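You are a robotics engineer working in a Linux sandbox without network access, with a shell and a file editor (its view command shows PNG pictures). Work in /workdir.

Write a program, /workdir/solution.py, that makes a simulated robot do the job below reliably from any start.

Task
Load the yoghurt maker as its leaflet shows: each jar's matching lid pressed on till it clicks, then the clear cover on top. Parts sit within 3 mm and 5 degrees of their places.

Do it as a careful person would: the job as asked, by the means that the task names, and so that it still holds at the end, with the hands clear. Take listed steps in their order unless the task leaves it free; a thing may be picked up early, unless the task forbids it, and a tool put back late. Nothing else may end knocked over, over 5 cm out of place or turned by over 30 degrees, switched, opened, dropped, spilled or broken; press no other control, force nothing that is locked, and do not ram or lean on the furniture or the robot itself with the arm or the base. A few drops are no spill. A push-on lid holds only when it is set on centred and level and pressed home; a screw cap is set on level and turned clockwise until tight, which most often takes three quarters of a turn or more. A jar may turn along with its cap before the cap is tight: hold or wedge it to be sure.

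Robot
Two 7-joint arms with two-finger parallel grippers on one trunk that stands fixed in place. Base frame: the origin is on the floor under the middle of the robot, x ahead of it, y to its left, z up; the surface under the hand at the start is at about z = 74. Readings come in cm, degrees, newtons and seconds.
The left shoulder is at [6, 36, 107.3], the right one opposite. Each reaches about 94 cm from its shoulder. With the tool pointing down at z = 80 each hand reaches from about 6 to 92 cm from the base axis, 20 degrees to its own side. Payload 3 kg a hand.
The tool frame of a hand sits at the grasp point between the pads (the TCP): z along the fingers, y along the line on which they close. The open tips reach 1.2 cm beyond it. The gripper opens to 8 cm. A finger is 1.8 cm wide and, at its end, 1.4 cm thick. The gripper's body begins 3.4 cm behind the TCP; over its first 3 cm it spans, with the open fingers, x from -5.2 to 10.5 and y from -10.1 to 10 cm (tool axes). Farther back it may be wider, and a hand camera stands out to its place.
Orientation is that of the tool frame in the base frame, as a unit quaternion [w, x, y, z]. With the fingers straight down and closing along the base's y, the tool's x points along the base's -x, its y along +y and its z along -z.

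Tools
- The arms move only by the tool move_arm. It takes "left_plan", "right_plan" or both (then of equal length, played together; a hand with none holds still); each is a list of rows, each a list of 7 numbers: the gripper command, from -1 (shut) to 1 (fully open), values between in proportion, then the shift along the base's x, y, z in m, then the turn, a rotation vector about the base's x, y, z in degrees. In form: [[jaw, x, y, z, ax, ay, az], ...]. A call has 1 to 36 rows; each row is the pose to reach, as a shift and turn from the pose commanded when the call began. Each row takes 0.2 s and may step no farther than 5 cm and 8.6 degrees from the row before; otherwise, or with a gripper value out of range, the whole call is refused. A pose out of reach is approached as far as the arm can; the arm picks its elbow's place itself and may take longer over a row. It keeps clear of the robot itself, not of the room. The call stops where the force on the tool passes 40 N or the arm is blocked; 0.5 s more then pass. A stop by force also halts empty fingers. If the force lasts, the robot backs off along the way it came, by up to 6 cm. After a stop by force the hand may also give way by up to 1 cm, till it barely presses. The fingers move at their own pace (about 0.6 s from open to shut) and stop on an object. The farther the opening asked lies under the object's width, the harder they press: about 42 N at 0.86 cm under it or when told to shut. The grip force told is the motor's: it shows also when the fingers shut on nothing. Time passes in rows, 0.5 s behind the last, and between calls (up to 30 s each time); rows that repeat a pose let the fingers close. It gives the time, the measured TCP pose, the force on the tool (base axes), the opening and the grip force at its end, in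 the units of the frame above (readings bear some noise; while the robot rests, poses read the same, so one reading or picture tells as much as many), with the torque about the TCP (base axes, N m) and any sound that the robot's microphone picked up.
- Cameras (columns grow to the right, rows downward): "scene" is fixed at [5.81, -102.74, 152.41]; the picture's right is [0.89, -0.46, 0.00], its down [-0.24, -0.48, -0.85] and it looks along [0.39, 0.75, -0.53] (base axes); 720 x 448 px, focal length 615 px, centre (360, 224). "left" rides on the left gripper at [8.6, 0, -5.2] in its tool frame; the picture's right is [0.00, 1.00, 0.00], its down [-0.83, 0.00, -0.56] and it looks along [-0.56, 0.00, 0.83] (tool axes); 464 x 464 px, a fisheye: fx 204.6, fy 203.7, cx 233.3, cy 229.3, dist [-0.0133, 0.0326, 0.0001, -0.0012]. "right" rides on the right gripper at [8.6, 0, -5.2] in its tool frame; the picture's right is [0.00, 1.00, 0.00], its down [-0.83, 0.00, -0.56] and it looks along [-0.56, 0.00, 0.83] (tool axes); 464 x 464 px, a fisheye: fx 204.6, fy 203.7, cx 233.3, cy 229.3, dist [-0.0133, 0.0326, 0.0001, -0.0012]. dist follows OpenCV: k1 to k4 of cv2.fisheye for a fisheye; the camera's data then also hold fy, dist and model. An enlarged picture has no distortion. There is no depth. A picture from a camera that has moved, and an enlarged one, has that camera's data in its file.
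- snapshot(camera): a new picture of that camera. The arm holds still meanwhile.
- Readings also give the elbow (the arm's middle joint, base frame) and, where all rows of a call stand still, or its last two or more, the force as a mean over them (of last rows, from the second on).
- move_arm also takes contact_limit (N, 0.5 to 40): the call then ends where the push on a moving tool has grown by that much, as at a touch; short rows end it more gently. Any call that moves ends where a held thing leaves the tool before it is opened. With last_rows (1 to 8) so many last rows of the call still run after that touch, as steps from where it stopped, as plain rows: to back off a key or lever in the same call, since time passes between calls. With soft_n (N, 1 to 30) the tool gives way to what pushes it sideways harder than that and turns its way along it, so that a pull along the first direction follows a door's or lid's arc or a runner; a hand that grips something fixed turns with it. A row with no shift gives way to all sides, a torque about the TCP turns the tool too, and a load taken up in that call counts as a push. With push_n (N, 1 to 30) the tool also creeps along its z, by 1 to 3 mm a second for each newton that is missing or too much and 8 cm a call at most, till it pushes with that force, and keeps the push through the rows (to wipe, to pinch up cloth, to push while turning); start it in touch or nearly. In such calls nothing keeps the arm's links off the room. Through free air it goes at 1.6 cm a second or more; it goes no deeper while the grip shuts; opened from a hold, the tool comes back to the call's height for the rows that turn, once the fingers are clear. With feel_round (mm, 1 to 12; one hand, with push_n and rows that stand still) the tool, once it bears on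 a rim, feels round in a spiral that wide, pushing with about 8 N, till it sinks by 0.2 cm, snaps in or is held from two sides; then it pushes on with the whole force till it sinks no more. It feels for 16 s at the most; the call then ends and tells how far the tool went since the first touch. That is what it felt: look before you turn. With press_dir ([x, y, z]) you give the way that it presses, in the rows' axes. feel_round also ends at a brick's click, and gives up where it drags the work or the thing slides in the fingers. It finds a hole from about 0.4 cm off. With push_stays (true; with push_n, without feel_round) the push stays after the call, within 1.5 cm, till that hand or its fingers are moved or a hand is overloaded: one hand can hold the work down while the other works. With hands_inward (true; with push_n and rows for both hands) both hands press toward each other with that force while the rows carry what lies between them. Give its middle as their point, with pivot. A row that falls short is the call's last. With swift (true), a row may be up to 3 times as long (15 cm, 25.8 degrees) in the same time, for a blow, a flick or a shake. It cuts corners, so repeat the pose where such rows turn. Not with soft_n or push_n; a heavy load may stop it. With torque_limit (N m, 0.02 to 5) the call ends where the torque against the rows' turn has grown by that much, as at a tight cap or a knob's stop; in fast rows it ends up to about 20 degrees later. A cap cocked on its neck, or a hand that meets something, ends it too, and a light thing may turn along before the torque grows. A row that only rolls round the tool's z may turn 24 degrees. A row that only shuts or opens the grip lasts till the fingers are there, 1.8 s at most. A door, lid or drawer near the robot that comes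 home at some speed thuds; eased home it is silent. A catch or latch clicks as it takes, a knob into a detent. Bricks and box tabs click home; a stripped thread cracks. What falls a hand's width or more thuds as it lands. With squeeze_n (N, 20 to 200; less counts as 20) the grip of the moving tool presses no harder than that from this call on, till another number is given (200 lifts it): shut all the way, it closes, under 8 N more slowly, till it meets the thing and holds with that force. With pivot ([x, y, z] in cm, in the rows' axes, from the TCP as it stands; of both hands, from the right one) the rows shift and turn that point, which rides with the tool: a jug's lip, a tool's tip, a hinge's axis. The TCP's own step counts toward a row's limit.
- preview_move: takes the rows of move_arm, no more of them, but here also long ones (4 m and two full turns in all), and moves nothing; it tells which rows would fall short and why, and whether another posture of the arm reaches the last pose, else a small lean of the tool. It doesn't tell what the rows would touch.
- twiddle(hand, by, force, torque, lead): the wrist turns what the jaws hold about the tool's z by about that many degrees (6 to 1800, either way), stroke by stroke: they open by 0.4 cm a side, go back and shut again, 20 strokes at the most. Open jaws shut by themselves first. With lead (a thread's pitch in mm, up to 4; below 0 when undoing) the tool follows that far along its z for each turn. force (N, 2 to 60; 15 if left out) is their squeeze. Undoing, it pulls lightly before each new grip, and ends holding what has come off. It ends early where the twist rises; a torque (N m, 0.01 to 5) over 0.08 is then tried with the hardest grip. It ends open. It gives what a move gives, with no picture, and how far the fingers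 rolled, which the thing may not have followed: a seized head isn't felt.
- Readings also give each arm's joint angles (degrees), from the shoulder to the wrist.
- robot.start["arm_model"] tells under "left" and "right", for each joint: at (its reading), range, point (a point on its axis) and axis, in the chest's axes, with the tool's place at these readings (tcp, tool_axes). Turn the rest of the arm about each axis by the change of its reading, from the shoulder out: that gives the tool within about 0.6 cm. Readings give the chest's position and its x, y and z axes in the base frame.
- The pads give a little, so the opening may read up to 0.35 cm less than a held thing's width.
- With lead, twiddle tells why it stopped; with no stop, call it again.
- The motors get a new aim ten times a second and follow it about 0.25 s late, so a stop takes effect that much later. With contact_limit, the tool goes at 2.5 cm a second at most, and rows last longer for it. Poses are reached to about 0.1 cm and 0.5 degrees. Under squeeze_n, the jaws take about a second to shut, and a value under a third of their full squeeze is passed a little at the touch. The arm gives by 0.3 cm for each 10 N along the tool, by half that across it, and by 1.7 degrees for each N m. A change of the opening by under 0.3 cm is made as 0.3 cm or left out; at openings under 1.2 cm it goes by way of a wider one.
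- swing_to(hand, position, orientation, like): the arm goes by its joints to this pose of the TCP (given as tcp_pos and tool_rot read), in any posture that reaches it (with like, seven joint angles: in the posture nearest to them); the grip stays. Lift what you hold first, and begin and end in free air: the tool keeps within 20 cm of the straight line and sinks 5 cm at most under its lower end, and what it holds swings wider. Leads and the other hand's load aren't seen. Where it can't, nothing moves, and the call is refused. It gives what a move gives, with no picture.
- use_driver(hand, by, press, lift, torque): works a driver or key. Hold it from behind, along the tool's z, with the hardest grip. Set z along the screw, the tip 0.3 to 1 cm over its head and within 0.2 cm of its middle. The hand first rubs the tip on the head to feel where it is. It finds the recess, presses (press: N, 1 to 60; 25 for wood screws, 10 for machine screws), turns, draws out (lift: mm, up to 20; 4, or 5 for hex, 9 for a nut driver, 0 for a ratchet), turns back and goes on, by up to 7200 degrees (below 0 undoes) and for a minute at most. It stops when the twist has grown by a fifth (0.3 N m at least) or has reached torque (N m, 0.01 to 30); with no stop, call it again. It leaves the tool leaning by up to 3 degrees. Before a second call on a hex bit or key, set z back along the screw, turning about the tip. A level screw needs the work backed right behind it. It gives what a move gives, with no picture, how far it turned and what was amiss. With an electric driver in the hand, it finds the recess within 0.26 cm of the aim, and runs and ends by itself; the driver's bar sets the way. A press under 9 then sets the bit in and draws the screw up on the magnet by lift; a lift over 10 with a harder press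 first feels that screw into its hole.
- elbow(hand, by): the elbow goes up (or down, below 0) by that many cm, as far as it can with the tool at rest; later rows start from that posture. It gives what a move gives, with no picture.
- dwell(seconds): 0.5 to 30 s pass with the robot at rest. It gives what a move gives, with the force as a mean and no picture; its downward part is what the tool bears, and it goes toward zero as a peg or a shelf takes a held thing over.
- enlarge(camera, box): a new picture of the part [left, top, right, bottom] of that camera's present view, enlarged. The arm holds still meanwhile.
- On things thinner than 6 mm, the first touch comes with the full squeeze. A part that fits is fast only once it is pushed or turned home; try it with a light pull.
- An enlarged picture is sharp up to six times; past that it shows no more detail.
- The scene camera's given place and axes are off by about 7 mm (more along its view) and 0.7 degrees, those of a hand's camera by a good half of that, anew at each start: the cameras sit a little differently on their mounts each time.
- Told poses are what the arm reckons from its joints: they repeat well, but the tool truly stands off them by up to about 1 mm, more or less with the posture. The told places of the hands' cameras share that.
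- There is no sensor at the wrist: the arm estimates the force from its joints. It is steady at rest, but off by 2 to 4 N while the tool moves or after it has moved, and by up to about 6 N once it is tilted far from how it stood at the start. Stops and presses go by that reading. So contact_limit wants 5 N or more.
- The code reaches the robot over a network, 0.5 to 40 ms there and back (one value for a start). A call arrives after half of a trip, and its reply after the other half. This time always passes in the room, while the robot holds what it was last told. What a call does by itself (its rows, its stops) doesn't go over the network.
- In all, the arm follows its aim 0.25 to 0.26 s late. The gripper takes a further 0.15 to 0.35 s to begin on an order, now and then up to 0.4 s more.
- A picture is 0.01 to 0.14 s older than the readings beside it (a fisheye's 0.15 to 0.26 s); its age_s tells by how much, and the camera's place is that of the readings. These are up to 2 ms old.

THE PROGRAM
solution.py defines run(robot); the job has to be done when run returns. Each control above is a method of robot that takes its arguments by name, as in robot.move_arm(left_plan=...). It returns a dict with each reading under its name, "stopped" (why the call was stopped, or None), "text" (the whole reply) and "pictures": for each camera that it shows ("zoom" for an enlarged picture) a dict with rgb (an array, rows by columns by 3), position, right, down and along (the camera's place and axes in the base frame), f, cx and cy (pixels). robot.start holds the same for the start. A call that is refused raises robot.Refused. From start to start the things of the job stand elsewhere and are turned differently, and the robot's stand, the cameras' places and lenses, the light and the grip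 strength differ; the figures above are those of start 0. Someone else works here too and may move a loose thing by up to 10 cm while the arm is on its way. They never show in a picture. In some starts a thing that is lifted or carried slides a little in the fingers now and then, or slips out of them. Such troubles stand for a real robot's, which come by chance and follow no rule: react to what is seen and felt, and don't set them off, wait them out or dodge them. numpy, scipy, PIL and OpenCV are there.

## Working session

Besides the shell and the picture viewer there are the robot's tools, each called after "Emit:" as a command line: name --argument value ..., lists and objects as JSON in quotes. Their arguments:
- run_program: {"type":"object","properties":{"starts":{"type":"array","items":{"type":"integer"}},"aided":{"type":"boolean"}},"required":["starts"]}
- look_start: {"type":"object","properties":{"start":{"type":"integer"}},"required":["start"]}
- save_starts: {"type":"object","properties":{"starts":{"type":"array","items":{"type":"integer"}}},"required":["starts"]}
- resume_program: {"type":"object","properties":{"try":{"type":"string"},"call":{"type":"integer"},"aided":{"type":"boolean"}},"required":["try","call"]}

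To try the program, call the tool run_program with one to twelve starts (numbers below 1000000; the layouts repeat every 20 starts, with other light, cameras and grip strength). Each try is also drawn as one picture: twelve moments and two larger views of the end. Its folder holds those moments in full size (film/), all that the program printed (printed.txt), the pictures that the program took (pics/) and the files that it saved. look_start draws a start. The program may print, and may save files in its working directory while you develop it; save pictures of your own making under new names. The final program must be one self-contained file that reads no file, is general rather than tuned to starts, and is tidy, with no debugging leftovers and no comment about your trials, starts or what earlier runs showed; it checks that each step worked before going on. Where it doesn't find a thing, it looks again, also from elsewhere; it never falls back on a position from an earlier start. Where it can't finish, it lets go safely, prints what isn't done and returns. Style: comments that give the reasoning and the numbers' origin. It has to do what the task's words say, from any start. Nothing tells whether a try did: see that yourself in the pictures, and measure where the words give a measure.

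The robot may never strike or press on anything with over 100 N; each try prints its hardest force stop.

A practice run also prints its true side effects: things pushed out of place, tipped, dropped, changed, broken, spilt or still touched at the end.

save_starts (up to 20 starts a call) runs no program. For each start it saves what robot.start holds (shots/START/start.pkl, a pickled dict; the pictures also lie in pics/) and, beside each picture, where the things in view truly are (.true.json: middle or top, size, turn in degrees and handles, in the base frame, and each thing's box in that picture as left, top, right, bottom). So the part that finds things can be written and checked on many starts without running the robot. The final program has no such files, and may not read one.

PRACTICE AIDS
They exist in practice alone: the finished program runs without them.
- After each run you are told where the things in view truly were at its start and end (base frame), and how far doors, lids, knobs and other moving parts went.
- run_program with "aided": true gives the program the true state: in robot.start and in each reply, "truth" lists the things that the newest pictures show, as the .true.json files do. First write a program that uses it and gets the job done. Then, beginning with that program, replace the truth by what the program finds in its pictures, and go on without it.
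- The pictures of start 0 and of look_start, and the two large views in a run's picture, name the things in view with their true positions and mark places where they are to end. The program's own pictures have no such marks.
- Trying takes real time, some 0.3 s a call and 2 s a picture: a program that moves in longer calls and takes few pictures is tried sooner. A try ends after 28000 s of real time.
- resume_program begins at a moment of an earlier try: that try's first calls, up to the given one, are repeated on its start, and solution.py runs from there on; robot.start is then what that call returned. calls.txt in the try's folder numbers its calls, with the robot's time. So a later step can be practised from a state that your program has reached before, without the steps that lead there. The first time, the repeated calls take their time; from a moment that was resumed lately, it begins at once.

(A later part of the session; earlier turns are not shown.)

Emit:
run_program --starts '[507,508,510,519,502,504,511,517]' --aided true

```text
start 507: the program ran to its end; ended at 1694 s after 1138 calls; force stops 0; side effects: raib jar5 was dropped, not set down; raib jar1 was dropped, not set down; picture: runs/025_start507/film.png
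truly, at the start (base frame, cm): yoghurt maker middle [72.0, -4.1, 77.5], turned -95.0 degrees; white yoghurt jar middle [71.4, 32.9, 78.3], turned 103.0 degrees; white yoghurt jar middle [89.6, 14.5, 76.5], turned 90.0 degrees; pink yoghurt jar middle [62.5, 28.3, 78.3], turned 101.0 degrees; pink yoghurt jar middle [65.3, 15.4, 78.3], turned 71.0 degrees; green yoghurt jar middle [72.9, 23.0, 78.3], turned -39.0 degrees; green yoghurt jar middle [51.7, 20.6, 78.3], turned 117.0 degrees; clear cover middle [69.9, -30.2, 79.1], turned -95.0 degrees; white jar lid middle [48.6, -19.2, 75.8], turned 121.0 degrees; white jar lid middle [53.8, 8.7, 75.8], turned -177.0 degrees; pink jar lid middle [56.5, -8.1, 75.8], turned 92.0 degrees; pink jar lid middle [57.4, 0.8, 75.8], turned 81.0 degrees; green jar lid middle [45.9, -33.4, 75.8], turned 34.0 degrees; green jar lid middle [48.7, -7.6, 75.8], turned 85.0 degrees; long wooden board middle [65.0, -3.5, 74.6], turned -95.0 degrees
truly, at the end (base frame, cm): yoghurt maker middle [72.0, -4.1, 77.5], turned -95.0 degrees; white yoghurt jar middle [76.4, 3.2, 80.5], turned 52.0 degrees; white yoghurt jar middle [69.0, 3.8, 80.5], turned 138.0 degrees; pink yoghurt jar middle [68.2, -3.7, 80.5], turned 133.0 degrees; pink yoghurt jar middle [75.8, -4.4, 80.5], turned 54.0 degrees; green yoghurt jar middle [67.7, -11.2, 80.5], turned -68.0 degrees; green yoghurt jar middle [75.1, -11.9, 80.5], turned 156.0 degrees; clear cover middle [72.0, -4.0, 83.1], turned -95.0 degrees; white jar lid middle [69.0, 3.8, 83.2], turned -69.0 degrees; white jar lid middle [76.4, 3.2, 83.2], turned 180.0 degrees; pink jar lid middle [68.2, -3.7, 83.2], turned 72.0 degrees; pink jar lid middle [75.8, -4.4, 83.2], turned 59.0 degrees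; green jar lid middle [67.7, -11.2, 83.2], turned 3.0 degrees; green jar lid middle [75.1, -11.9, 83.2], turned 105.0 degrees
c72 Looking again: DROP flip
c144 Looking again: DROP pink jar
c278 Looking again: DROP green jar
c397 Looking again: the pink jar isn't where it was
c519 Looking again: DROP white jar
c636 Looking again: DROP white jar
c921 Looking again: the white lid isn't where it was
c1138 Done: six jars, six clicked lids and the cover.

start 508: the program ran to its end; ended at 1359 s after 984 calls; force stops 0; side effects: none; picture: runs/025_start508/film.png
truly, at the start (base frame, cm): yoghurt maker middle [76.0, 18.2, 77.5], turned -77.0 degrees; white yoghurt jar middle [55.0, 48.6, 78.3], turned 92.0 degrees; white yoghurt jar middle [74.2, 36.1, 78.3], turned -80.0 degrees; pink yoghurt jar middle [63.7, 51.3, 78.3], turned 79.0 degrees; pink yoghurt jar middle [67.4, 35.7, 78.3], turned -84.0 degrees; green yoghurt jar middle [76.0, 45.8, 78.3], turned -16.0 degrees; green yoghurt jar middle [58.2, 40.0, 78.3], turned -129.0 degrees; clear cover middle [76.4, -9.1, 79.1], turned -80.0 degrees; white jar lid middle [61.9, 8.8, 75.8], turned 11.0 degrees; white jar lid middle [50.0, 24.8, 75.8], turned -127.0 degrees; pink jar lid middle [64.5, -11.2, 75.8], turned 3.0 degrees; pink jar lid middle [60.0, 20.7, 75.8], turned 107.0 degrees; green jar lid middle [55.0, -22.2, 75.8], turned -68.0 degrees; green jar lid middle [50.2, 13.9, 75.8], turned -68.0 degrees; long wooden board middle [65.0, 15.6, 74.6], turned -80.0 degrees
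truly, at the end (base frame, cm): yoghurt maker middle [76.0, 18.2, 77.5], turned -77.0 degrees; white yoghurt jar middle [70.7, 24.7, 80.5], turned 62.0 degrees; white yoghurt jar middle [77.9, 26.3, 80.5], turned -140.0 degrees; pink yoghurt jar middle [72.3, 17.3, 80.5], turned 49.0 degrees; pink yoghurt jar middle [79.6, 19.1, 80.5], turned -105.0 degrees; green yoghurt jar middle [74.0, 10.1, 80.5], turned 14.0 degrees; green yoghurt jar middle [81.4, 11.7, 80.5], turned 151.0 degrees; clear cover middle [76.0, 18.2, 83.1], turned -77.0 degrees; white jar lid middle [70.7, 24.7, 83.2], turned 61.0 degrees; white jar lid middle [77.9, 26.3, 83.2], turned -138.0 degrees; pink jar lid middle [72.3, 17.3, 83.2], turned 43.0 degrees; pink jar lid middle [79.6, 19.1, 83.2], turned 55.0 degrees; green jar lid middle [74.0, 10.1, 83.2], turned 31.0 degrees; green jar lid middle [81.4, 11.7, 83.2], turned -61.0 degrees
c157 Looking again: DROP green jar
c307 Looking again: DROP pink lid
c416 Looking again: DROP green lid
c602 Looking again: DROP green lid
c664 Looking again: the green lid isn't seen in its place
c723 Looking again: the green lid isn't seen in its place
c784 Looking again: the green lid isn't seen in its place
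c984 Done: six jars, six clicked lids and the cover.

start 510: the program ran to its end; ended at 3878 s after 2705 calls; force stops 0; side effects: none; picture: runs/025_start510/film.png
truly, at the start (base frame, cm): yoghurt maker middle [68.2, -0.1, 77.5], turned -90.0 degrees; white yoghurt jar middle [75.3, 34.5, 78.3], turned -90.0 degrees; white yoghurt jar middle [57.2, 26.1, 78.3], turned 69.0 degrees; pink yoghurt jar middle [67.0, 35.6, 78.3], turned 20.0 degrees; pink yoghurt jar middle [45.8, 13.8, 78.3], turned 164.0 degrees; green yoghurt jar middle [74.0, 27.4, 78.3], turned -90.0 degrees; green yoghurt jar middle [74.6, 19.8, 78.3], turned 123.0 degrees; clear cover middle [68.0, -26.3, 79.1], turned -90.0 degrees; white jar lid middle [51.6, -14.5, 75.8], turned -90.0 degrees; white jar lid middle [49.1, 5.5, 75.8], turned 87.0 degrees; pink jar lid middle [51.5, -23.0, 75.8], turned -90.0 degrees; pink jar lid middle [47.3, 23.4, 75.8], turned -81.0 degrees; green jar lid middle [53.5, -39.1, 75.7], turned -158.0 degrees; green jar lid middle [54.0, -4.9, 75.8], turned 22.0 degrees; red napkin middle [87.6, -31.8, 76.5], its own corners [[92.4, -22.6, 74.2], [85.4, -28.8, 74.1], [86.2, -43.0, 74.1], [93.1, -27.8, 74.1]], 17% lying open; crank knob middle [74.8, -49.2, 75.7], turned -90.0 degrees
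truly, at the end (base frame, cm): yoghurt maker middle [68.2, -0.1, 77.5], turned -90.0 degrees; white yoghurt jar middle [64.5, 7.3, 80.5], turned -62.0 degrees; white yoghurt jar middle [72.0, 7.3, 80.5], turned 28.0 degrees; pink yoghurt jar middle [71.9, -0.1, 80.5], turned -9.0 degrees; pink yoghurt jar middle [64.4, -0.1, 80.5], turned -175.0 degrees; green yoghurt jar middle [64.4, -7.7, 80.5], turned -170.0 degrees; green yoghurt jar middle [72.0, -7.7, 80.5], turned 22.0 degrees; clear cover middle [68.0, -26.3, 79.1], turned -90.0 degrees; white jar lid middle [64.5, 7.3, 83.2], turned -17.0 degrees; white jar lid middle [72.0, 7.3, 83.2], turned 157.0 degrees; pink jar lid middle [64.4, -0.1, 83.2], turned -105.0 degrees; pink jar lid middle [71.9, -0.1, 83.2], turned -91.0 degrees; green jar lid middle [72.0, -7.7, 83.2], turned 83.0 degrees; green jar lid middle [68.1, -4.0, 81.5], turned -120.0 degrees
c212 Looking again: DROP white jar
c345 Looking again: DROP green lid
c561 Looking again: DROP white lid
c738 Looking again: DROP white lid
c950 Looking again: stopped in row 5 (right hand): the held thing left the tool; the commanded pose is now the measured one
c1094 Looking again: no lid that is due was found where it can be gripped
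c1235 Looking again: no lid that is due was found where it can be gripped
c1377 Looking again: no lid that is due was found where it can be gripped
c1533 Looking again: no part that is due can be gripped and brought to its place
c1672 Looking again: no lid that is due was found where it can be gripped
c1801 Looking again: no lid that is due was found where it can be gripped
c1929 Looking again: no lid that is due was found where it can be gripped
c2057 Looking again: no lid that is due was found where it can be gripped
c2190 Looking again: no lid that is due was found where it can be gripped
c2317 Looking again: no lid that is due was found where it can be gripped
c2446 Looking again: no lid that is due was found where it can be gripped
c2573 Looking again: no lid that is due was found where it can be gripped
c2703 Looking again: no lid that is due was found where it can be gripped
c2705 Not done: the green lid isn't in its place; the cover isn't in its place

start 519: the program ran to its end; ended at 930 s after 669 calls; force stops 0; side effects: none; picture: runs/025_start519/film.png
truly, at the start (base frame, cm): yoghurt maker middle [60.8, 8.7, 77.5], turned -103.0 degrees; white yoghurt jar middle [61.9, 41.3, 78.3], turned 29.0 degrees; white yoghurt jar middle [49.9, 23.7, 78.3], turned -72.0 degrees; pink yoghurt jar middle [75.8, 41.2, 78.3], turned -137.0 degrees; pink yoghurt jar middle [60.0, 28.6, 78.3], turned -117.0 degrees; green yoghurt jar middle [72.5, 34.2, 78.3], turned -103.0 degrees; green yoghurt jar middle [42.0, 29.7, 78.3], turned 89.0 degrees; clear cover middle [54.8, -16.8, 79.1], turned -103.0 degrees; white jar lid middle [41.4, -1.6, 75.8], turned -103.0 degrees; white jar lid middle [45.9, 37.2, 75.8], turned 0.0 degrees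; pink jar lid middle [37.2, -9.6, 75.8], turned -55.0 degrees; pink jar lid middle [45.3, 14.9, 75.8], turned -103.0 degrees; green jar lid middle [35.3, -26.0, 75.5], turned 128.0 degrees; green jar lid middle [43.4, 6.6, 75.8], turned -103.0 degrees; long wooden board middle [54.0, 10.3, 74.6], turned -103.0 degrees; red napkin middle [72.2, -26.4, 76.5], its own corners [[79.0, -18.5, 74.2], [70.7, -23.0, 74.1], [68.2, -37.1, 74.1], [78.4, -23.8, 74.1]], 17% lying open
truly, at the end (base frame, cm): yoghurt maker middle [60.8, 8.7, 77.5], turned -103.0 degrees; white yoghurt jar middle [58.9, 16.9, 80.5], turned -2.0 degrees; white yoghurt jar middle [66.1, 15.2, 80.5], turned -72.0 degrees; pink yoghurt jar middle [57.2, 9.6, 80.5], turned 123.0 degrees; pink yoghurt jar middle [64.4, 7.9, 80.5], turned -137.0 degrees; green yoghurt jar middle [62.7, 0.6, 80.5], turned 166.0 degrees; green yoghurt jar middle [55.5, 2.3, 80.5], turned -175.0 degrees; clear cover middle [60.9, 8.6, 83.1], turned -103.0 degrees; white jar lid middle [66.1, 15.2, 83.2], turned -113.0 degrees; white jar lid middle [58.9, 16.9, 83.2], turned -70.0 degrees; pink jar lid middle [57.2, 9.6, 83.2], turned -55.0 degrees; pink jar lid middle [64.4, 7.9, 83.2], turned -124.0 degrees; green jar lid middle [55.5, 2.3, 83.2], turned 95.0 degrees; green jar lid middle [62.7, 0.6, 83.2], turned -123.0 degrees; crank knob middle [55.7, -40.4, 75.7], turned -104.0 degrees; mill drawer middle [53.7, -49.7, 75.7], turned -104.0 degrees
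c191 Looking again: DROP pink jar
c289 Looking again: stopped in row 4 (left hand): the held thing left the tool; the commanded pose is now the measured one
c577 Looking again: DROP cover
c669 Done: six jars, six clicked lids and the cover.

start 502: the program ran to its end; ended at 1308 s after 873 calls; force stops 0; side effects: none; picture: runs/025_start502/film.png
truly, at the start (base frame, cm): yoghurt maker middle [68.0, 5.9, 77.5], turned -78.0 degrees; white yoghurt jar middle [70.6, 41.7, 78.3], turned 178.0 degrees; white yoghurt jar middle [74.9, 29.5, 77.8], turned -67.0 degrees; pink yoghurt jar middle [45.8, 38.6, 78.3], turned 40.0 degrees; pink yoghurt jar middle [57.1, 20.7, 78.3], turned -161.0 degrees; green yoghurt jar middle [62.3, 31.9, 78.3], turned -138.0 degrees; green yoghurt jar middle [47.4, 21.8, 78.3], turned -78.0 degrees; clear cover middle [73.4, -19.8, 79.1], turned -78.0 degrees; white jar lid middle [57.0, -11.6, 75.8], turned 132.0 degrees; white jar lid middle [47.9, -12.6, 75.8], turned 78.0 degrees; pink jar lid middle [60.6, -18.9, 75.8], turned -169.0 degrees; pink jar lid middle [54.1, 5.5, 75.8], turned -171.0 degrees; green jar lid middle [52.6, -32.1, 75.8], turned -105.0 degrees; green jar lid middle [53.1, -3.5, 75.8], turned -78.0 degrees; long wooden board middle [61.1, 4.4, 74.6], turned -78.0 degrees
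truly, at the end (base frame, cm): yoghurt maker middle [68.0, 5.9, 77.5], turned -78.0 degrees; white yoghurt jar middle [62.8, 12.5, 80.5], turned 59.0 degrees; white yoghurt jar middle [70.1, 14.0, 80.5], turned -119.0 degrees; pink yoghurt jar middle [64.4, 5.1, 80.5], turned 20.0 degrees; pink yoghurt jar middle [71.7, 6.6, 80.5], turned 179.0 degrees; green yoghurt jar middle [73.3, -0.7, 80.5], turned -178.0 degrees; green yoghurt jar middle [65.9, -2.2, 80.5], turned -6.0 degrees; clear cover middle [67.9, 5.9, 83.1], turned -78.0 degrees; white jar lid middle [62.8, 12.5, 83.2], turned -178.0 degrees; white jar lid middle [70.1, 14.0, 83.2], turned 98.0 degrees; pink jar lid middle [64.4, 5.1, 83.2], turned -129.0 degrees; pink jar lid middle [71.7, 6.6, 83.2], turned 128.0 degrees; green jar lid middle [65.9, -2.2, 83.2], turned -116.0 degrees; green jar lid middle [73.3, -0.7, 83.2], turned -57.0 degrees
c77 Looking again: DROP flip
c153 Looking again: DROP green jar
c254 Looking again: DROP pink jar
c516 Looking again: DROP pink lid
c616 Looking again: DROP pink lid
c873 Done: six jars, six clicked lids and the cover.

start 504: the program ran to its end; ended at 1133 s after 821 calls; force stops 0; side effects: none; picture: runs/025_start504/film.png
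truly, at the start (base frame, cm): yoghurt maker middle [73.8, 12.3, 77.5], turned -82.0 degrees; white yoghurt jar middle [65.1, 48.7, 78.3], turned -166.0 degrees; white yoghurt jar middle [76.1, 29.6, 78.3], turned 103.0 degrees; pink yoghurt jar middle [63.0, 39.1, 78.3], turned 175.0 degrees; pink yoghurt jar middle [68.0, 30.4, 78.3], turned -82.0 degrees; green yoghurt jar middle [77.1, 40.4, 78.3], turned -58.0 degrees; green yoghurt jar middle [59.3, 29.2, 78.3], turned -82.0 degrees; clear cover middle [77.4, -13.6, 79.1], turned -82.0 degrees; white jar lid middle [59.4, -4.3, 75.8], turned -82.0 degrees; white jar lid middle [49.8, 24.8, 75.8], turned 170.0 degrees; pink jar lid middle [54.6, -16.0, 75.8], turned -168.0 degrees; pink jar lid middle [54.4, 12.5, 75.8], turned -163.0 degrees; green jar lid middle [60.1, -26.6, 75.8], turned 46.0 degrees; green jar lid middle [58.3, 4.1, 75.8], turned -82.0 degrees
truly, at the end (base frame, cm): yoghurt maker middle [73.8, 12.3, 77.5], turned -82.0 degrees; white yoghurt jar middle [69.2, 19.2, 80.5], turned -136.0 degrees; white yoghurt jar middle [76.5, 20.2, 80.5], turned 109.0 degrees; pink yoghurt jar middle [70.2, 11.8, 80.5], turned 151.0 degrees; pink yoghurt jar middle [77.5, 12.8, 80.5], turned -102.0 degrees; green yoghurt jar middle [71.0, 4.4, 80.5], turned -58.0 degrees; green yoghurt jar middle [78.6, 5.4, 80.5], turned -122.0 degrees; clear cover middle [73.9, 12.5, 83.1], turned -82.0 degrees; white jar lid middle [76.5, 20.2, 83.2], turned 163.0 degrees; white jar lid middle [69.2, 19.2, 83.2], turned -80.0 degrees; pink jar lid middle [70.2, 11.8, 83.2], turned -78.0 degrees; pink jar lid middle [77.5, 12.8, 83.2], turned -152.0 degrees; green jar lid middle [71.0, 4.4, 83.2], turned 85.0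 degrees; green jar lid middle [78.6, 5.4, 83.2], turned -118.0 degrees
c133 Looking again: DROP white jar
c259 Looking again: DROP pink jar
c379 Looking again: the green lid isn't where it was
c487 Looking again: DROP pink lid
c595 Looking again: DROP white lid
c821 Done: six jars, six clicked lids and the cover.

start 511: the program ran to its end; ended at 2998 s after 2065 calls; force stops 0; side effects: none; picture: runs/025_start511/film.png
truly, at the start (base frame, cm): yoghurt maker middle [73.7, -3.6, 77.5], turned -93.0 degrees; white yoghurt jar middle [68.0, 32.0, 78.3], turned 5.0 degrees; white yoghurt jar middle [62.5, 17.3, 78.3], turned -74.0 degrees; pink yoghurt jar middle [71.6, 23.3, 78.3], turned -123.0 degrees; pink yoghurt jar middle [83.3, 13.8, 78.3], turned -165.0 degrees; green yoghurt jar middle [80.7, 23.6, 78.3], turned -93.0 degrees; green yoghurt jar middle [53.7, 19.2, 78.3], turned -153.0 degrees; clear cover middle [72.4, -29.7, 79.1], turned -93.0 degrees; white jar lid middle [59.7, -20.6, 75.8], turned -146.0 degrees; white jar lid middle [57.8, 8.2, 75.8], turned -93.0 degrees; pink jar lid middle [49.4, -26.5, 75.8], turned 16.0 degrees; pink jar lid middle [57.4, -0.3, 75.8], turned -93.0 degrees; green jar lid middle [50.9, -36.7, 75.8], turned -17.0 degrees; green jar lid middle [60.8, -9.8, 75.8], turned -1.0 degrees; long wooden board middle [66.7, -3.2, 74.6], turned -93.0 degrees; red napkin middle [91.9, -36.0, 76.5], its own corners [[97.0, -27.0, 74.2], [89.7, -32.9, 74.1], [90.0, -47.2, 74.1], [97.4, -32.2, 74.1]], 17% lying open
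truly, at the end (base frame, cm): yoghurt maker middle [73.8, -3.5, 77.5], turned -93.0 degrees; white yoghurt jar middle [70.3, 4.1, 80.5], turned -25.0 degrees; white yoghurt jar middle [77.9, 3.8, 80.5], turned -132.0 degrees; pink yoghurt jar middle [77.4, -3.7, 80.5], turned -153.0 degrees; pink yoghurt jar middle [69.9, -3.4, 80.5], turned 145.0 degrees; green yoghurt jar middle [69.6, -10.8, 80.5], turned -123.0 degrees; green yoghurt jar middle [77.1, -11.1, 80.5], turned -153.0 degrees; clear cover middle [72.5, -29.7, 79.1], turned -93.0 degrees; white jar lid middle [55.3, -13.1, 78.0], turned -90.0 degrees; white jar lid middle [77.9, 3.8, 83.2], turned -104.0 degrees; pink jar lid middle [69.9, -3.4, 83.2], turned -48.0 degrees; pink jar lid middle [77.4, -3.7, 83.2], turned -73.0 degrees; green jar lid middle [69.6, -10.8, 83.2], turned 103.0 degrees; green jar lid middle [77.1, -11.1, 83.2], turned 38.0 degrees
c78 Looking again: the white jar isn't where it was
c304 Looking again: DROP white lid
c445 Looking again: DROP white lid
c530 Looking again: stopped in row 21 (left hand): the arm was blocked (forearm on something outside); the commanded pose is now the measured one
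c605 Looking again: DROP pink lid
c736 Looking again: the pink lid isn't where it was
c876 Looking again: the pink lid isn't where it was
c987 Looking again: the pink lid isn't where it was
c1055 Looking again: the pink lid isn't where it was
c1151 Looking again: no lid that is due was found where it can be gripped
c1286 Looking again: no lid that is due was found where it can be gripped
c1410 Looking again: no lid that is due was found where it can be gripped
c1474 Looking again: no lid that is due was found where it can be gripped
c1537 Looking again: no lid that is due was found where it can be gripped
c1607 Looking again: no lid that is due was found where it can be gripped
c1670 Looking again: no lid that is due was found where it can be gripped
c1734 Looking again: no lid that is due was found where it can be gripped
c1857 Looking again: no lid that is due was found where it can be gripped
c1994 Looking again: no lid that is due was found where it can be gripped
c2065 Not done: the white lid isn't in its place; the cover isn't in its place

start 517: the program ran to its end; ended at 1383 s after 1015 calls; force stops 0; side effects: none; picture: runs/025_start517/film.png
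truly, at the start (base frame, cm): yoghurt maker middle [70.6, 19.2, 77.5], turned -78.0 degrees; white yoghurt jar middle [55.8, 46.3, 78.3], turned 95.0 degrees; white yoghurt jar middle [72.3, 38.7, 78.3], turned -78.0 degrees; pink yoghurt jar middle [67.4, 56.0, 78.3], turned 62.0 degrees; pink yoghurt jar middle [64.5, 38.6, 78.3], turned 147.0 degrees; green yoghurt jar middle [70.5, 47.3, 78.3], turned -78.0 degrees; green yoghurt jar middle [44.9, 39.7, 78.3], turned 26.0 degrees; clear cover middle [75.9, -6.4, 79.1], turned -78.0 degrees; white jar lid middle [59.5, 1.6, 75.8], turned -74.0 degrees; white jar lid middle [49.4, 25.7, 75.8], turned -88.0 degrees; pink jar lid middle [55.0, -8.3, 75.8], turned -95.0 degrees; pink jar lid middle [55.8, 18.8, 75.8], turned -147.0 degrees; green jar lid middle [65.7, -21.7, 75.7], turned 161.0 degrees; green jar lid middle [55.7, 10.0, 75.8], turned -78.0 degrees; long wooden board middle [63.7, 17.8, 74.6], turned -78.0 degrees
truly, at the end (base frame, cm): yoghurt maker middle [70.7, 19.2, 77.5], turned -78.0 degrees; white yoghurt jar middle [65.5, 25.7, 80.5], turned 114.0 degrees; white yoghurt jar middle [72.8, 27.2, 80.5], turned -79.0 degrees; pink yoghurt jar middle [67.0, 18.4, 80.5], turned 22.0 degrees; pink yoghurt jar middle [74.4, 19.9, 80.5], turned 127.0 degrees; green yoghurt jar middle [68.5, 11.0, 80.5], turned -59.0 degrees; green yoghurt jar middle [75.8, 12.6, 80.5], turned -3.0 degrees; clear cover middle [70.7, 19.2, 83.1], turned -78.0 degrees; white jar lid middle [65.5, 25.7, 83.2], turned -34.0 degrees; white jar lid middle [72.8, 27.2, 83.2], turned -107.0 degrees; pink jar lid middle [67.0, 18.4, 83.2], turned -5.0 degrees; pink jar lid middle [74.4, 19.9, 83.2], turned -178.0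 degrees; green jar lid middle [68.5, 11.0, 83.2], turned -22.0 degrees; green jar lid middle [75.8, 12.6, 83.2], turned -88.0 degrees
c127 Looking again: stopped in row 4 (left hand): the held thing left the tool; the commanded pose is now the measured one
c272 Looking again: the white jar isn't where it was
c345 Looking again: DROP white jar
c574 Looking again: DROP pink lid
c673 Looking again: no part that is due can be gripped and brought to its place
c754 Looking again: DROP pink lid
c864 Looking again: DROP green lid
c1015 Done: six jars, six clicked lids and the cover.
```

```bash
cd /workdir && grep -v "TRUTH\|standing" runs/025_start511/log.txt | awk '{c=substr($1,2)+0; if (c>=440 && c<=545) print}' | cut -c1-260; sed -n 520,534p runs/025_start511/calls.txt | cut -c1-250
```

```text
c441 p107 t607 take <hold <white lid [0.16 0.   1.59] lean 174.6 yaw 179.8 s0.72> gap 5.42 F37.8>
c445 p108 t613 PRINT Looking again: DROP white lid
c468 p113 t639   untwist left [ 17. -26. -17. 132.  -8.  73.   4.] [ -3. -25.   0. 132.   0.  73.  -3.] [ 0.    0.01 -0.02]
c499 p122 t672 fit_maker <maker [73.78 -3.52 75.2 ] lean 0.0 yaw -92.8 s0.86>
c499 p122 t672 find_cover <cover [ 72.43 -29.73  75.2 ] lean 0.0 yaw 86.9 s0.59>
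c499 p122 t672 take_stock None [<cover [ 72.43 -29.73  75.2 ] lean 0.0 yaw 86.9 s0.59>, <pink lid [ 49.48 -26.48  75.2 ] lean 0.0 yaw 0.0 s0.73>, <green lid [ 50.96 -36.6   75.2 ] lean 0.0 yaw 0.0 s0.69>, <white lid [61.42 -4.1  75.2 ] lean 0.0 yaw 0.0 s0.65>]
c502 p122 t684   untwist right [ 19. -26. -18. 132.  -8.  73.   5.] [ -3. -25.  -0. 132.   0.  73.  -3.] [-0.01 -0.02 -0.01]
c503 p122 t684 confirmed <carry left white lid [61.52 -4.1  76.84] [ 0. 10.  0.] -> [70.48  4.2  84.14] [30. 10.  0.] c0.9>
c509 p124 t690 fit_closely <white lid [61.36 -4.05 76.65] lean 178.0 yaw -0.8 s0.71>
c510 p124 t690 confirmed <carry left white lid [61.03 -4.17 77.1 ] [-158.  -52.    2.] -> [ 54.11 -13.55  78.34] [ 0. 40.  0.] c25.8>
c516 p125 t708 take <hold <white lid [-0.17 -0.    0.53] lean 50.1 yaw 31.0 s0.71> gap 5.42 F37.7>
c520 p126 t718 measure None <white lid [-0.32  0.07  0.68] lean 49.4 yaw 29.2 s0.92> <white lid [ 54.84 -13.51  88.95] lean 90.7 yaw 91.2 s0.92> 5.42
c524 p126 t729   reply move_arm stopped in row 16 (left hand): the force on the tool changed by as much as was asked; the  []
c524 p126 t729 lower None <white lid [ 54.63 -13.62  77.93] lean 90.7 yaw 91.2 s0.92> [ 53.95 -13.69  78.25] 5.42
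c528 p126 t736   untwist left [ 78.  36. -33. 110. -44.  19.  94.] [ 82.  37. -37. 111. -38.  17.  89.] [-0.08 -0.01  0.05]
c530 p126 t742   elbow move_arm [1.98, 51.41, 135.80] [ 54. -38. -45. 131. -27.  79.  21.] [ 48.  38. 115.]
c530 p126 t742   reply move_arm stopped in row 21 (left hand): the arm was blocked (forearm on something outside); the com []
c530 p126 t742 PRINT Looking again: stopped in row 21 (left hand): the arm was blocked (forearm on something outside); the commanded pose is now the measured one
c531 p126 t745   untwist left [ 54. -38. -45. 131. -27.  79.  21.] [-13. -26.  10. 133.   4.  72.  -6.] [ 0.03  0.01 -0.02]
c535 p127 t749   untwist left [ -7.   8.  22. 121.   4.  62.  33.] [  9.   8.   6. 120.   7.  62.  31.] [ 0.   -0.03  0.02]
520 718.2 s enlarge
521 719.4 s move_arm
522 723.8 s move_arm
523 724.9 s move_arm
524 728.6 s move_arm
525 729.9 s move_arm
526 733.4 s dwell
527 735.1 s move_arm
528 736.3 s swing_to
529 736.3 s preview_move
530 742.3 s move_arm
531 744.9 s swing_to
532 744.9 s preview_move
533 747.7 s move_arm
534 747.7 s snapshot
```

```bash
cd /workdir && grep -v "standing\|untwist\|elbow" runs/025_start511/log.txt | awk '{c=substr($1,2)+0; if (c>=600 && c<=1300) print}' | grep -v "TRUTH.*\(jar \[\|cover\|maker\)" | cut -c1-230 | head -120
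```

```text
c601 p145 t834   TRUTH pink jar lid [49.40, -26.40, 75.90] 16.00 0
c601 p145 t834 take <hold <pink lid [0.04 0.   1.46] lean 179.9 yaw -160.0 s0.72> gap 5.49 F37.9>
c602 p145 t836   TRUTH pink jar lid [49.30, -26.50, 88.40] 16.00 0
c603 p145 t839   reply move_arm  [heard: thud]
c603 p145 t839   TRUTH pink jar lid [61.60, -12.60, 75.80] -19.00 0
c605 p146 t841 PRINT Looking again: DROP pink lid
c660 p160 t901 fit_maker <maker [73.77 -3.51 75.2 ] lean 0.0 yaw -92.8 s0.84>
c660 p160 t901 find_cover <cover [ 72.44 -29.7   75.2 ] lean 0.0 yaw 86.9 s0.57>
c660 p160 t901 hunt <lid [ 91.92 -14.06  76.33] lean 33.0 yaw 15.0 s0.30>
c660 p160 t901 hunt <lid [70.83  4.62 81.98] lean 29.6 yaw -124.0 s0.29>
c666 p162 t919 hunt <lid [ 92.87 -15.09  75.96] lean 50.6 yaw -39.4 s0.53>
c666 p162 t919 fit_closely <white lid [ 92.87 -15.09  75.96] lean 50.6 yaw -39.4 s0.53>
c666 p162 t919 inspect <white lid [ 92.87 -15.09  75.96] lean 50.6 yaw -39.4 s0.53> from <white lid [ 91.92 -14.06  76.33] lean 33.0 yaw 15.0 s0.30>
c666 p162 t919 hunt <lid [94.66 12.52 75.98] lean 45.7 yaw 4.7 s0.33>
c666 p162 t919 hunt <lid [70.83  4.62 81.98] lean 29.6 yaw -124.0 s0.29>
c674 p164 t938 hunt <lid [96.24 13.74 77.29] lean 52.0 yaw -22.9 s0.48>
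c674 p164 t938 fit_closely <white lid [96.24 13.74 77.29] lean 52.0 yaw -22.9 s0.48>
c674 p164 t938 inspect <white lid [96.24 13.74 77.29] lean 52.0 yaw -22.9 s0.48> from <white lid [94.66 12.52 75.98] lean 45.7 yaw 4.7 s0.33>
c674 p164 t938 hunt <lid [94.66 12.52 75.98] lean 45.7 yaw 4.7 s0.33>
c674 p164 t938 hunt <lid [70.83  4.62 81.98] lean 29.6 yaw -124.0 s0.29>
c680 p166 t950 hunt <lid [96.13 12.8  76.86] lean 50.0 yaw -28.1 s0.46>
c680 p166 t950 fit_closely <white lid [96.13 12.8  76.86] lean 50.0 yaw -28.1 s0.46>
c680 p166 t950 inspect <white lid [96.13 12.8  76.86] lean 50.0 yaw -28.1 s0.46> from <white lid [94.66 12.52 75.98] lean 45.7 yaw 4.7 s0.33>
c680 p166 t950 hunt <lid [94.66 12.52 75.98] lean 45.7 yaw 4.7 s0.33>
c680 p166 t950 hunt <lid [70.83  4.62 81.98] lean 29.6 yaw -124.0 s0.29>
c686 p168 t963 hunt <lid [95.46 12.45 77.32] lean 53.4 yaw 30.6 s0.51>
c686 p168 t963 fit_closely <white lid [95.46 12.45 77.32] lean 53.4 yaw 30.6 s0.51>
c686 p168 t963 inspect <white lid [95.46 12.45 77.32] lean 53.4 yaw 30.6 s0.51> from <white lid [94.66 12.52 75.98] lean 45.7 yaw 4.7 s0.33>
c715 p176 t994 hunt <lid [ 92.22 -14.9   76.39] lean 41.3 yaw 21.4 s0.34>
c715 p176 t994 hunt <lid [70.94  4.48 82.09] lean 31.2 yaw 169.1 s0.29>
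c721 p178 t1012 hunt <lid [ 93.07 -13.65  75.99] lean 50.9 yaw 17.7 s0.61>
c721 p178 t1012 fit_closely <white lid [ 93.07 -13.65  75.99] lean 50.9 yaw 17.7 s0.61>
c721 p178 t1012 inspect <white lid [ 93.07 -13.65  75.99] lean 50.9 yaw 17.7 s0.61> from <white lid [ 92.22 -14.9   76.39] lean 41.3 yaw 21.4 s0.34>
c721 p178 t1012 take_stock None [<cover [ 72.44 -29.7   75.2 ] lean 0.0 yaw 86.9 s0.57>, <pink lid [ 61.66 -12.58  75.2 ] lean 0.0 yaw 0.0 s0.75>, <green lid [ 50.93 -36.58  75.2 ] lean 0.0 yaw 0.0 s0.67>, <white lid [ 93.07 -13.6
c724 p178 t1017 confirmed <carry left pink lid [ 61.8  -12.58  76.89] [ 0. 15.  0.] -> [70.13 -3.42 84.19] [-40.  15.  -0.] c1.0>
c731 p180 t1026 fit_closely <pink lid [ 61.66 -12.57  75.2 ] lean 0.0 yaw 0.0 s0.71>
c732 p180 t1026 confirmed <carry left pink lid [ 61.8  -12.57  76.89] [ 0. 15.  0.] -> [70.13 -3.42 84.19] [-40.  15.  -0.] c1.0>
c736 p181 t1033 PRINT Looking again: the pink lid isn't where it was
c787 p195 t1088 fit_maker <maker [73.76 -3.52 75.2 ] lean 0.0 yaw -92.8 s0.84>
c787 p195 t1088 find_cover <cover [ 72.43 -29.71  75.2 ] lean 0.0 yaw 87.0 s0.60>
c787 p195 t1088 hunt <lid [ 93.12 -13.81  75.7 ] lean 41.4 yaw -76.1 s0.41>
c787 p195 t1088 hunt <lid [77.62  3.76 83.17] lean 15.0 yaw -50.8 s0.30>
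c793 p197 t1107 hunt <lid [ 93.01 -15.69  75.74] lean 50.7 yaw 49.9 s0.57>
c793 p197 t1107 fit_closely <white lid [ 93.33 -13.77  75.53] lean 50.7 yaw -76.9 s0.60>
c793 p197 t1107 inspect <white lid [ 93.33 -13.77  75.53] lean 50.7 yaw -76.9 s0.60> from <white lid [ 93.12 -13.81  75.7 ] lean 41.4 yaw -76.1 s0.41>
c793 p197 t1107 hunt <lid [ 80.71 -34.12  76.39] lean 44.6 yaw 19.3 s0.33>
c793 p197 t1107 hunt <lid [77.62  3.76 83.17] lean 15.0 yaw -50.8 s0.30>
c799 p199 t1121 fit_closely <white lid [ 80.71 -34.12  76.39] lean 44.6 yaw 19.3 s0.00>
c799 p199 t1121 inspect <white lid [ 80.71 -34.12  76.39] lean 44.6 yaw 19.3 s0.00> from <white lid [ 80.71 -34.12  76.39] lean 44.6 yaw 19.3 s0.33>
c799 p199 t1121 hunt <lid [51.96 41.68 76.67] lean 68.1 yaw -156.9 s0.31>
c799 p199 t1121 hunt <lid [77.62  3.76 83.17] lean 15.0 yaw -50.8 s0.30>
c807 p201 t1138 fit_closely <white lid [51.96 41.68 76.67] lean 68.1 yaw -156.9 s0.00>
c807 p201 t1138 inspect <white lid [51.96 41.68 76.67] lean 68.1 yaw -156.9 s0.00> from <white lid [51.96 41.68 76.67] lean 68.1 yaw -156.9 s0.31>
c807 p201 t1138 hunt <lid [ 91.81 -12.08  76.5 ] lean 32.7 yaw -47.0 s0.27>
c807 p201 t1138 hunt <lid [77.62  3.76 83.17] lean 15.0 yaw -50.8 s0.30>
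c813 p203 t1153 hunt <lid [78.19  3.81 82.13] lean 19.3 yaw -175.1 s0.32>
c813 p203 t1153 fit_closely <white lid [77.81  3.85 82.58] lean 4.4 yaw -49.7 s0.56>
c813 p203 t1153 inspect <white lid [77.81  3.85 82.58] lean 4.4 yaw -49.7 s0.56> from <white lid [77.62  3.76 83.17] lean 15.0 yaw -50.8 s0.30>
c840 p211 t1181 hunt <lid [ 92.8  -14.76  75.91] lean 41.4 yaw 21.5 s0.39>
c840 p211 t1181 hunt <lid [77.96  3.85 83.08] lean 17.3 yaw -170.3 s0.27>
c846 p213 t1202 hunt <lid [ 92.87 -16.11  75.9 ] lean 50.8 yaw -65.2 s0.51>
c846 p213 t1202 fit_closely <white lid [ 92.87 -16.11  75.9 ] lean 50.8 yaw -65.2 s0.51>
c846 p213 t1202 inspect <white lid [ 92.87 -16.11  75.9 ] lean 50.8 yaw -65.2 s0.51> from <white lid [ 92.8  -14.76  75.91] lean 41.4 yaw 21.5 s0.39>
c846 p213 t1202 hunt <lid [91.84 -3.75 76.2 ] lean 48.0 yaw -24.3 s0.34>
c846 p213 t1202 hunt <lid [77.96  3.85 83.08] lean 17.3 yaw -170.3 s0.27>
c852 p215 t1221 hunt <lid [90.31 -4.86 78.09] lean 51.3 yaw 48.6 s0.40>
c852 p215 t1221 fit_closely <white lid [90.31 -4.86 78.09] lean 51.3 yaw 48.6 s0.40>
c852 p215 t1221 inspect <white lid [90.31 -4.86 78.09] lean 51.3 yaw 48.6 s0.40> from <white lid [91.84 -3.75 76.2 ] lean 48.0 yaw -24.3 s0.34>
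c852 p215 t1221 hunt <lid [92.07 -3.29 76.  ] lean 47.9 yaw -1.8 s0.35>
c852 p215 t1221 hunt <lid [77.96  3.85 83.08] lean 17.3 yaw -170.3 s0.27>
c858 p217 t1240 hunt <lid [90.99 -4.22 77.29] lean 51.0 yaw 8.2 s0.40>
c858 p217 t1240 fit_closely <white lid [90.99 -4.22 77.29] lean 51.0 yaw 8.2 s0.40>
c858 p217 t1240 inspect <white lid [90.99 -4.22 77.29] lean 51.0 yaw 8.2 s0.40> from <white lid [92.07 -3.29 76.  ] lean 47.9 yaw -1.8 s0.35>
c858 p217 t1240 hunt <lid [ 93.07 -12.75  75.82] lean 41.4 yaw -75.1 s0.37>
c858 p217 t1240 hunt <lid [77.96  3.85 83.08] lean 17.3 yaw -170.3 s0.27>
c864 p219 t1259 hunt <lid [ 92.31 -12.51  76.82] lean 49.7 yaw 30.1 s0.44>
c864 p219 t1259 fit_closely <white lid [ 93.33 -12.8   75.61] lean 50.1 yaw -76.5 s0.49>
c864 p219 t1259 inspect <white lid [ 93.33 -12.8   75.61] lean 50.1 yaw -76.5 s0.49> from <white lid [ 93.07 -12.75  75.82] lean 41.4 yaw -75.1 s0.37>
c864 p219 t1259 take_stock None [<cover [ 72.43 -29.71  75.2 ] lean 0.0 yaw 87.0 s0.60>, <pink lid [ 61.65 -12.59  75.2 ] lean 0.0 yaw 0.0 s0.76>, <green lid [ 50.96 -36.59  75.2 ] lean 0.0 yaw 0.0 s0.70>, <white lid [ 92.87 -16.1
c865 p219 t1259 confirmed <carry right pink lid [ 61.79 -12.59  76.89] [ 0. 15.  0.] -> [69.94 -3.21 84.19] [120.  15.   0.] c1.8>
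c871 p221 t1265 fit_closely <pink lid [ 61.65 -12.62  75.2 ] lean 0.0 yaw 0.0 s0.68>
c872 p221 t1265 confirmed <carry right pink lid [ 61.79 -12.62  76.89] [ 0. 15.  0.] -> [69.94 -3.21 84.19] [120.  15.   0.] c1.8>
c876 p222 t1272 PRINT Looking again: the pink lid isn't where it was
c929 p236 t1329 fit_maker <maker [73.77 -3.52 75.2 ] lean 0.0 yaw -92.8 s0.79>
c929 p236 t1329 find_cover <cover [ 72.44 -29.71  75.2 ] lean 0.0 yaw 87.0 s0.60>
c929 p236 t1329 hunt <lid [ 93.17 -13.16  75.7 ] lean 41.4 yaw 31.2 s0.38>
c929 p236 t1329 hunt <lid [70.98  4.31 82.04] lean 30.2 yaw -157.6 s0.30>
c935 p238 t1348 hunt <lid [ 93.16 -13.79  75.74] lean 50.5 yaw -82.0 s0.57>
c935 p238 t1348 fit_closely <white lid [ 93.43 -13.08  75.49] lean 50.4 yaw 36.1 s0.60>
c935 p238 t1348 inspect <white lid [ 93.43 -13.08  75.49] lean 50.4 yaw 36.1 s0.60> from <white lid [ 93.17 -13.16  75.7 ] lean 41.4 yaw 31.2 s0.38>
c935 p238 t1348 hunt <lid [ 92.98 -16.22  75.68] lean 41.4 yaw -5.3 s0.38>
c935 p238 t1348 hunt <lid [70.98  4.31 82.04] lean 30.2 yaw -157.6 s0.30>
c941 p240 t1360 hunt <lid [ 92.9  -17.59  75.74] lean 51.7 yaw -45.5 s0.65>
c941 p240 t1360 fit_closely <white lid [ 92.9  -17.59  75.74] lean 51.7 yaw -45.5 s0.65>
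c941 p240 t1360 inspect <white lid [ 92.9  -17.59  75.74] lean 51.7 yaw -45.5 s0.65> from <white lid [ 92.98 -16.22  75.68] lean 41.4 yaw -5.3 s0.38>
c941 p240 t1360 take_stock None [<cover [ 72.44 -29.71  75.2 ] lean 0.0 yaw 87.0 s0.60>, <pink lid [ 61.66 -12.59  75.2 ] lean 0.0 yaw 0.0 s0.77>, <green lid [ 50.99 -36.58  75.2 ] lean 0.0 yaw 0.0 s0.70>, <white lid [ 92.9  -17.5
c942 p240 t1360 confirmed <carry right green lid [ 50.99 -36.58  76.7 ] [-70.  -0.   0.] -> [ 69.67 -10.83  84.  ] [50. -0.  0.] c0.9>
c948 p242 t1368 fit_closely <green lid [ 50.9 -36.7  75.2] lean 0.0 yaw 0.0 s0.68>
c949 p242 t1368 confirmed <carry right green lid [ 50.9 -36.7  76.7] [-70.  -0.   0.] -> [ 69.67 -10.83  84.  ] [50. -0.  0.] c0.9>
c955 p243 t1379   TRUTH green jar lid [50.90, -36.70, 75.90] -17.00 0
c955 p243 t1379 take <hold <green lid [0.   0.   1.49] lean 179.8 yaw 110.0 s0.68> gap 5.46 F37.8>
c956 p243 t1381   TRUTH green jar lid [50.90, -36.70, 88.40] -17.00 0
c957 p243 t1387   TRUTH green jar lid [69.70, -10.80, 88.30] 103.00 0
c958 p244 t1387 measure None <green lid [-0.05 -0.01  1.6 ] lean 179.6 yaw 109.9 s0.67> <green lid [ 69.72 -10.82  87.54] lean 0.3 yaw 120.0 s0.67> 5.46
c959 p245 t1387 aim <green lid [ 69.6  -10.81  82.5 ] lean 0.0 yaw 0.0 s0.00>
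c960 p245 t1388   TRUTH green jar lid [69.60, -10.80, 88.40] 103.00 0
c961 p245 t1390   TRUTH green jar lid [69.50, -10.80, 85.30] 103.00 0
c962 p245 t1391   TRUTH green jar lid [69.60, -10.80, 85.40] 103.00 0
c963 p245 t1396   reply move_arm stopped in row 20 (right hand): the force on the tool changed by as much as was asked; the []
c963 p245 t1396   TRUTH green jar lid [69.70, -10.70, 83.30] 103.00 0
c963 p245 t1396 lower None <green lid [ 69.76 -10.74  82.49] lean 0.3 yaw 120.0 s0.67> [ 69.72 -10.76  84.09] 5.46
c964 p245 t1397   TRUTH green jar lid [69.60, -10.80, 83.30] 103.00 0
c967 p246 t1398 confirmed <carry right green lid [ 69.6  -10.81  84.  ] [50. -0.  0.] -> [ 69.6  -10.81  84.  ] [50. -0.  0.] c0.9>
c972 p247 t1408   reply move_arm stopped in row 24 (right hand): the force on the tool changed by as much as was asked; the [heard: snap]
c972 p247 t1408   TRUTH green jar lid [69.60, -10.80, 83.20] 103.00 0
c972 p247 t1408 press True
c976 p247 t1414 confirmed <carry left pink lid [ 61.82 -12.62  76.94] [-10.  20.   0.] -> [70.07 -3.45 84.24] [-50.  20.   0.] c6.0>
c982 p249 t1421 fit_closely <pink lid [ 61.66 -12.6   75.2 ] lean 0.0 yaw 0.0 s0.72>
c983 p249 t1421 confirmed <carry left pink lid [ 61.83 -12.63  76.94] [-10.  20.   0.] -> [70.07 -3.45 84.24] [-50.  20.   0.] c6.0>
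c987 p250 t1428 PRINT Looking again: the pink lid isn't where it was
```

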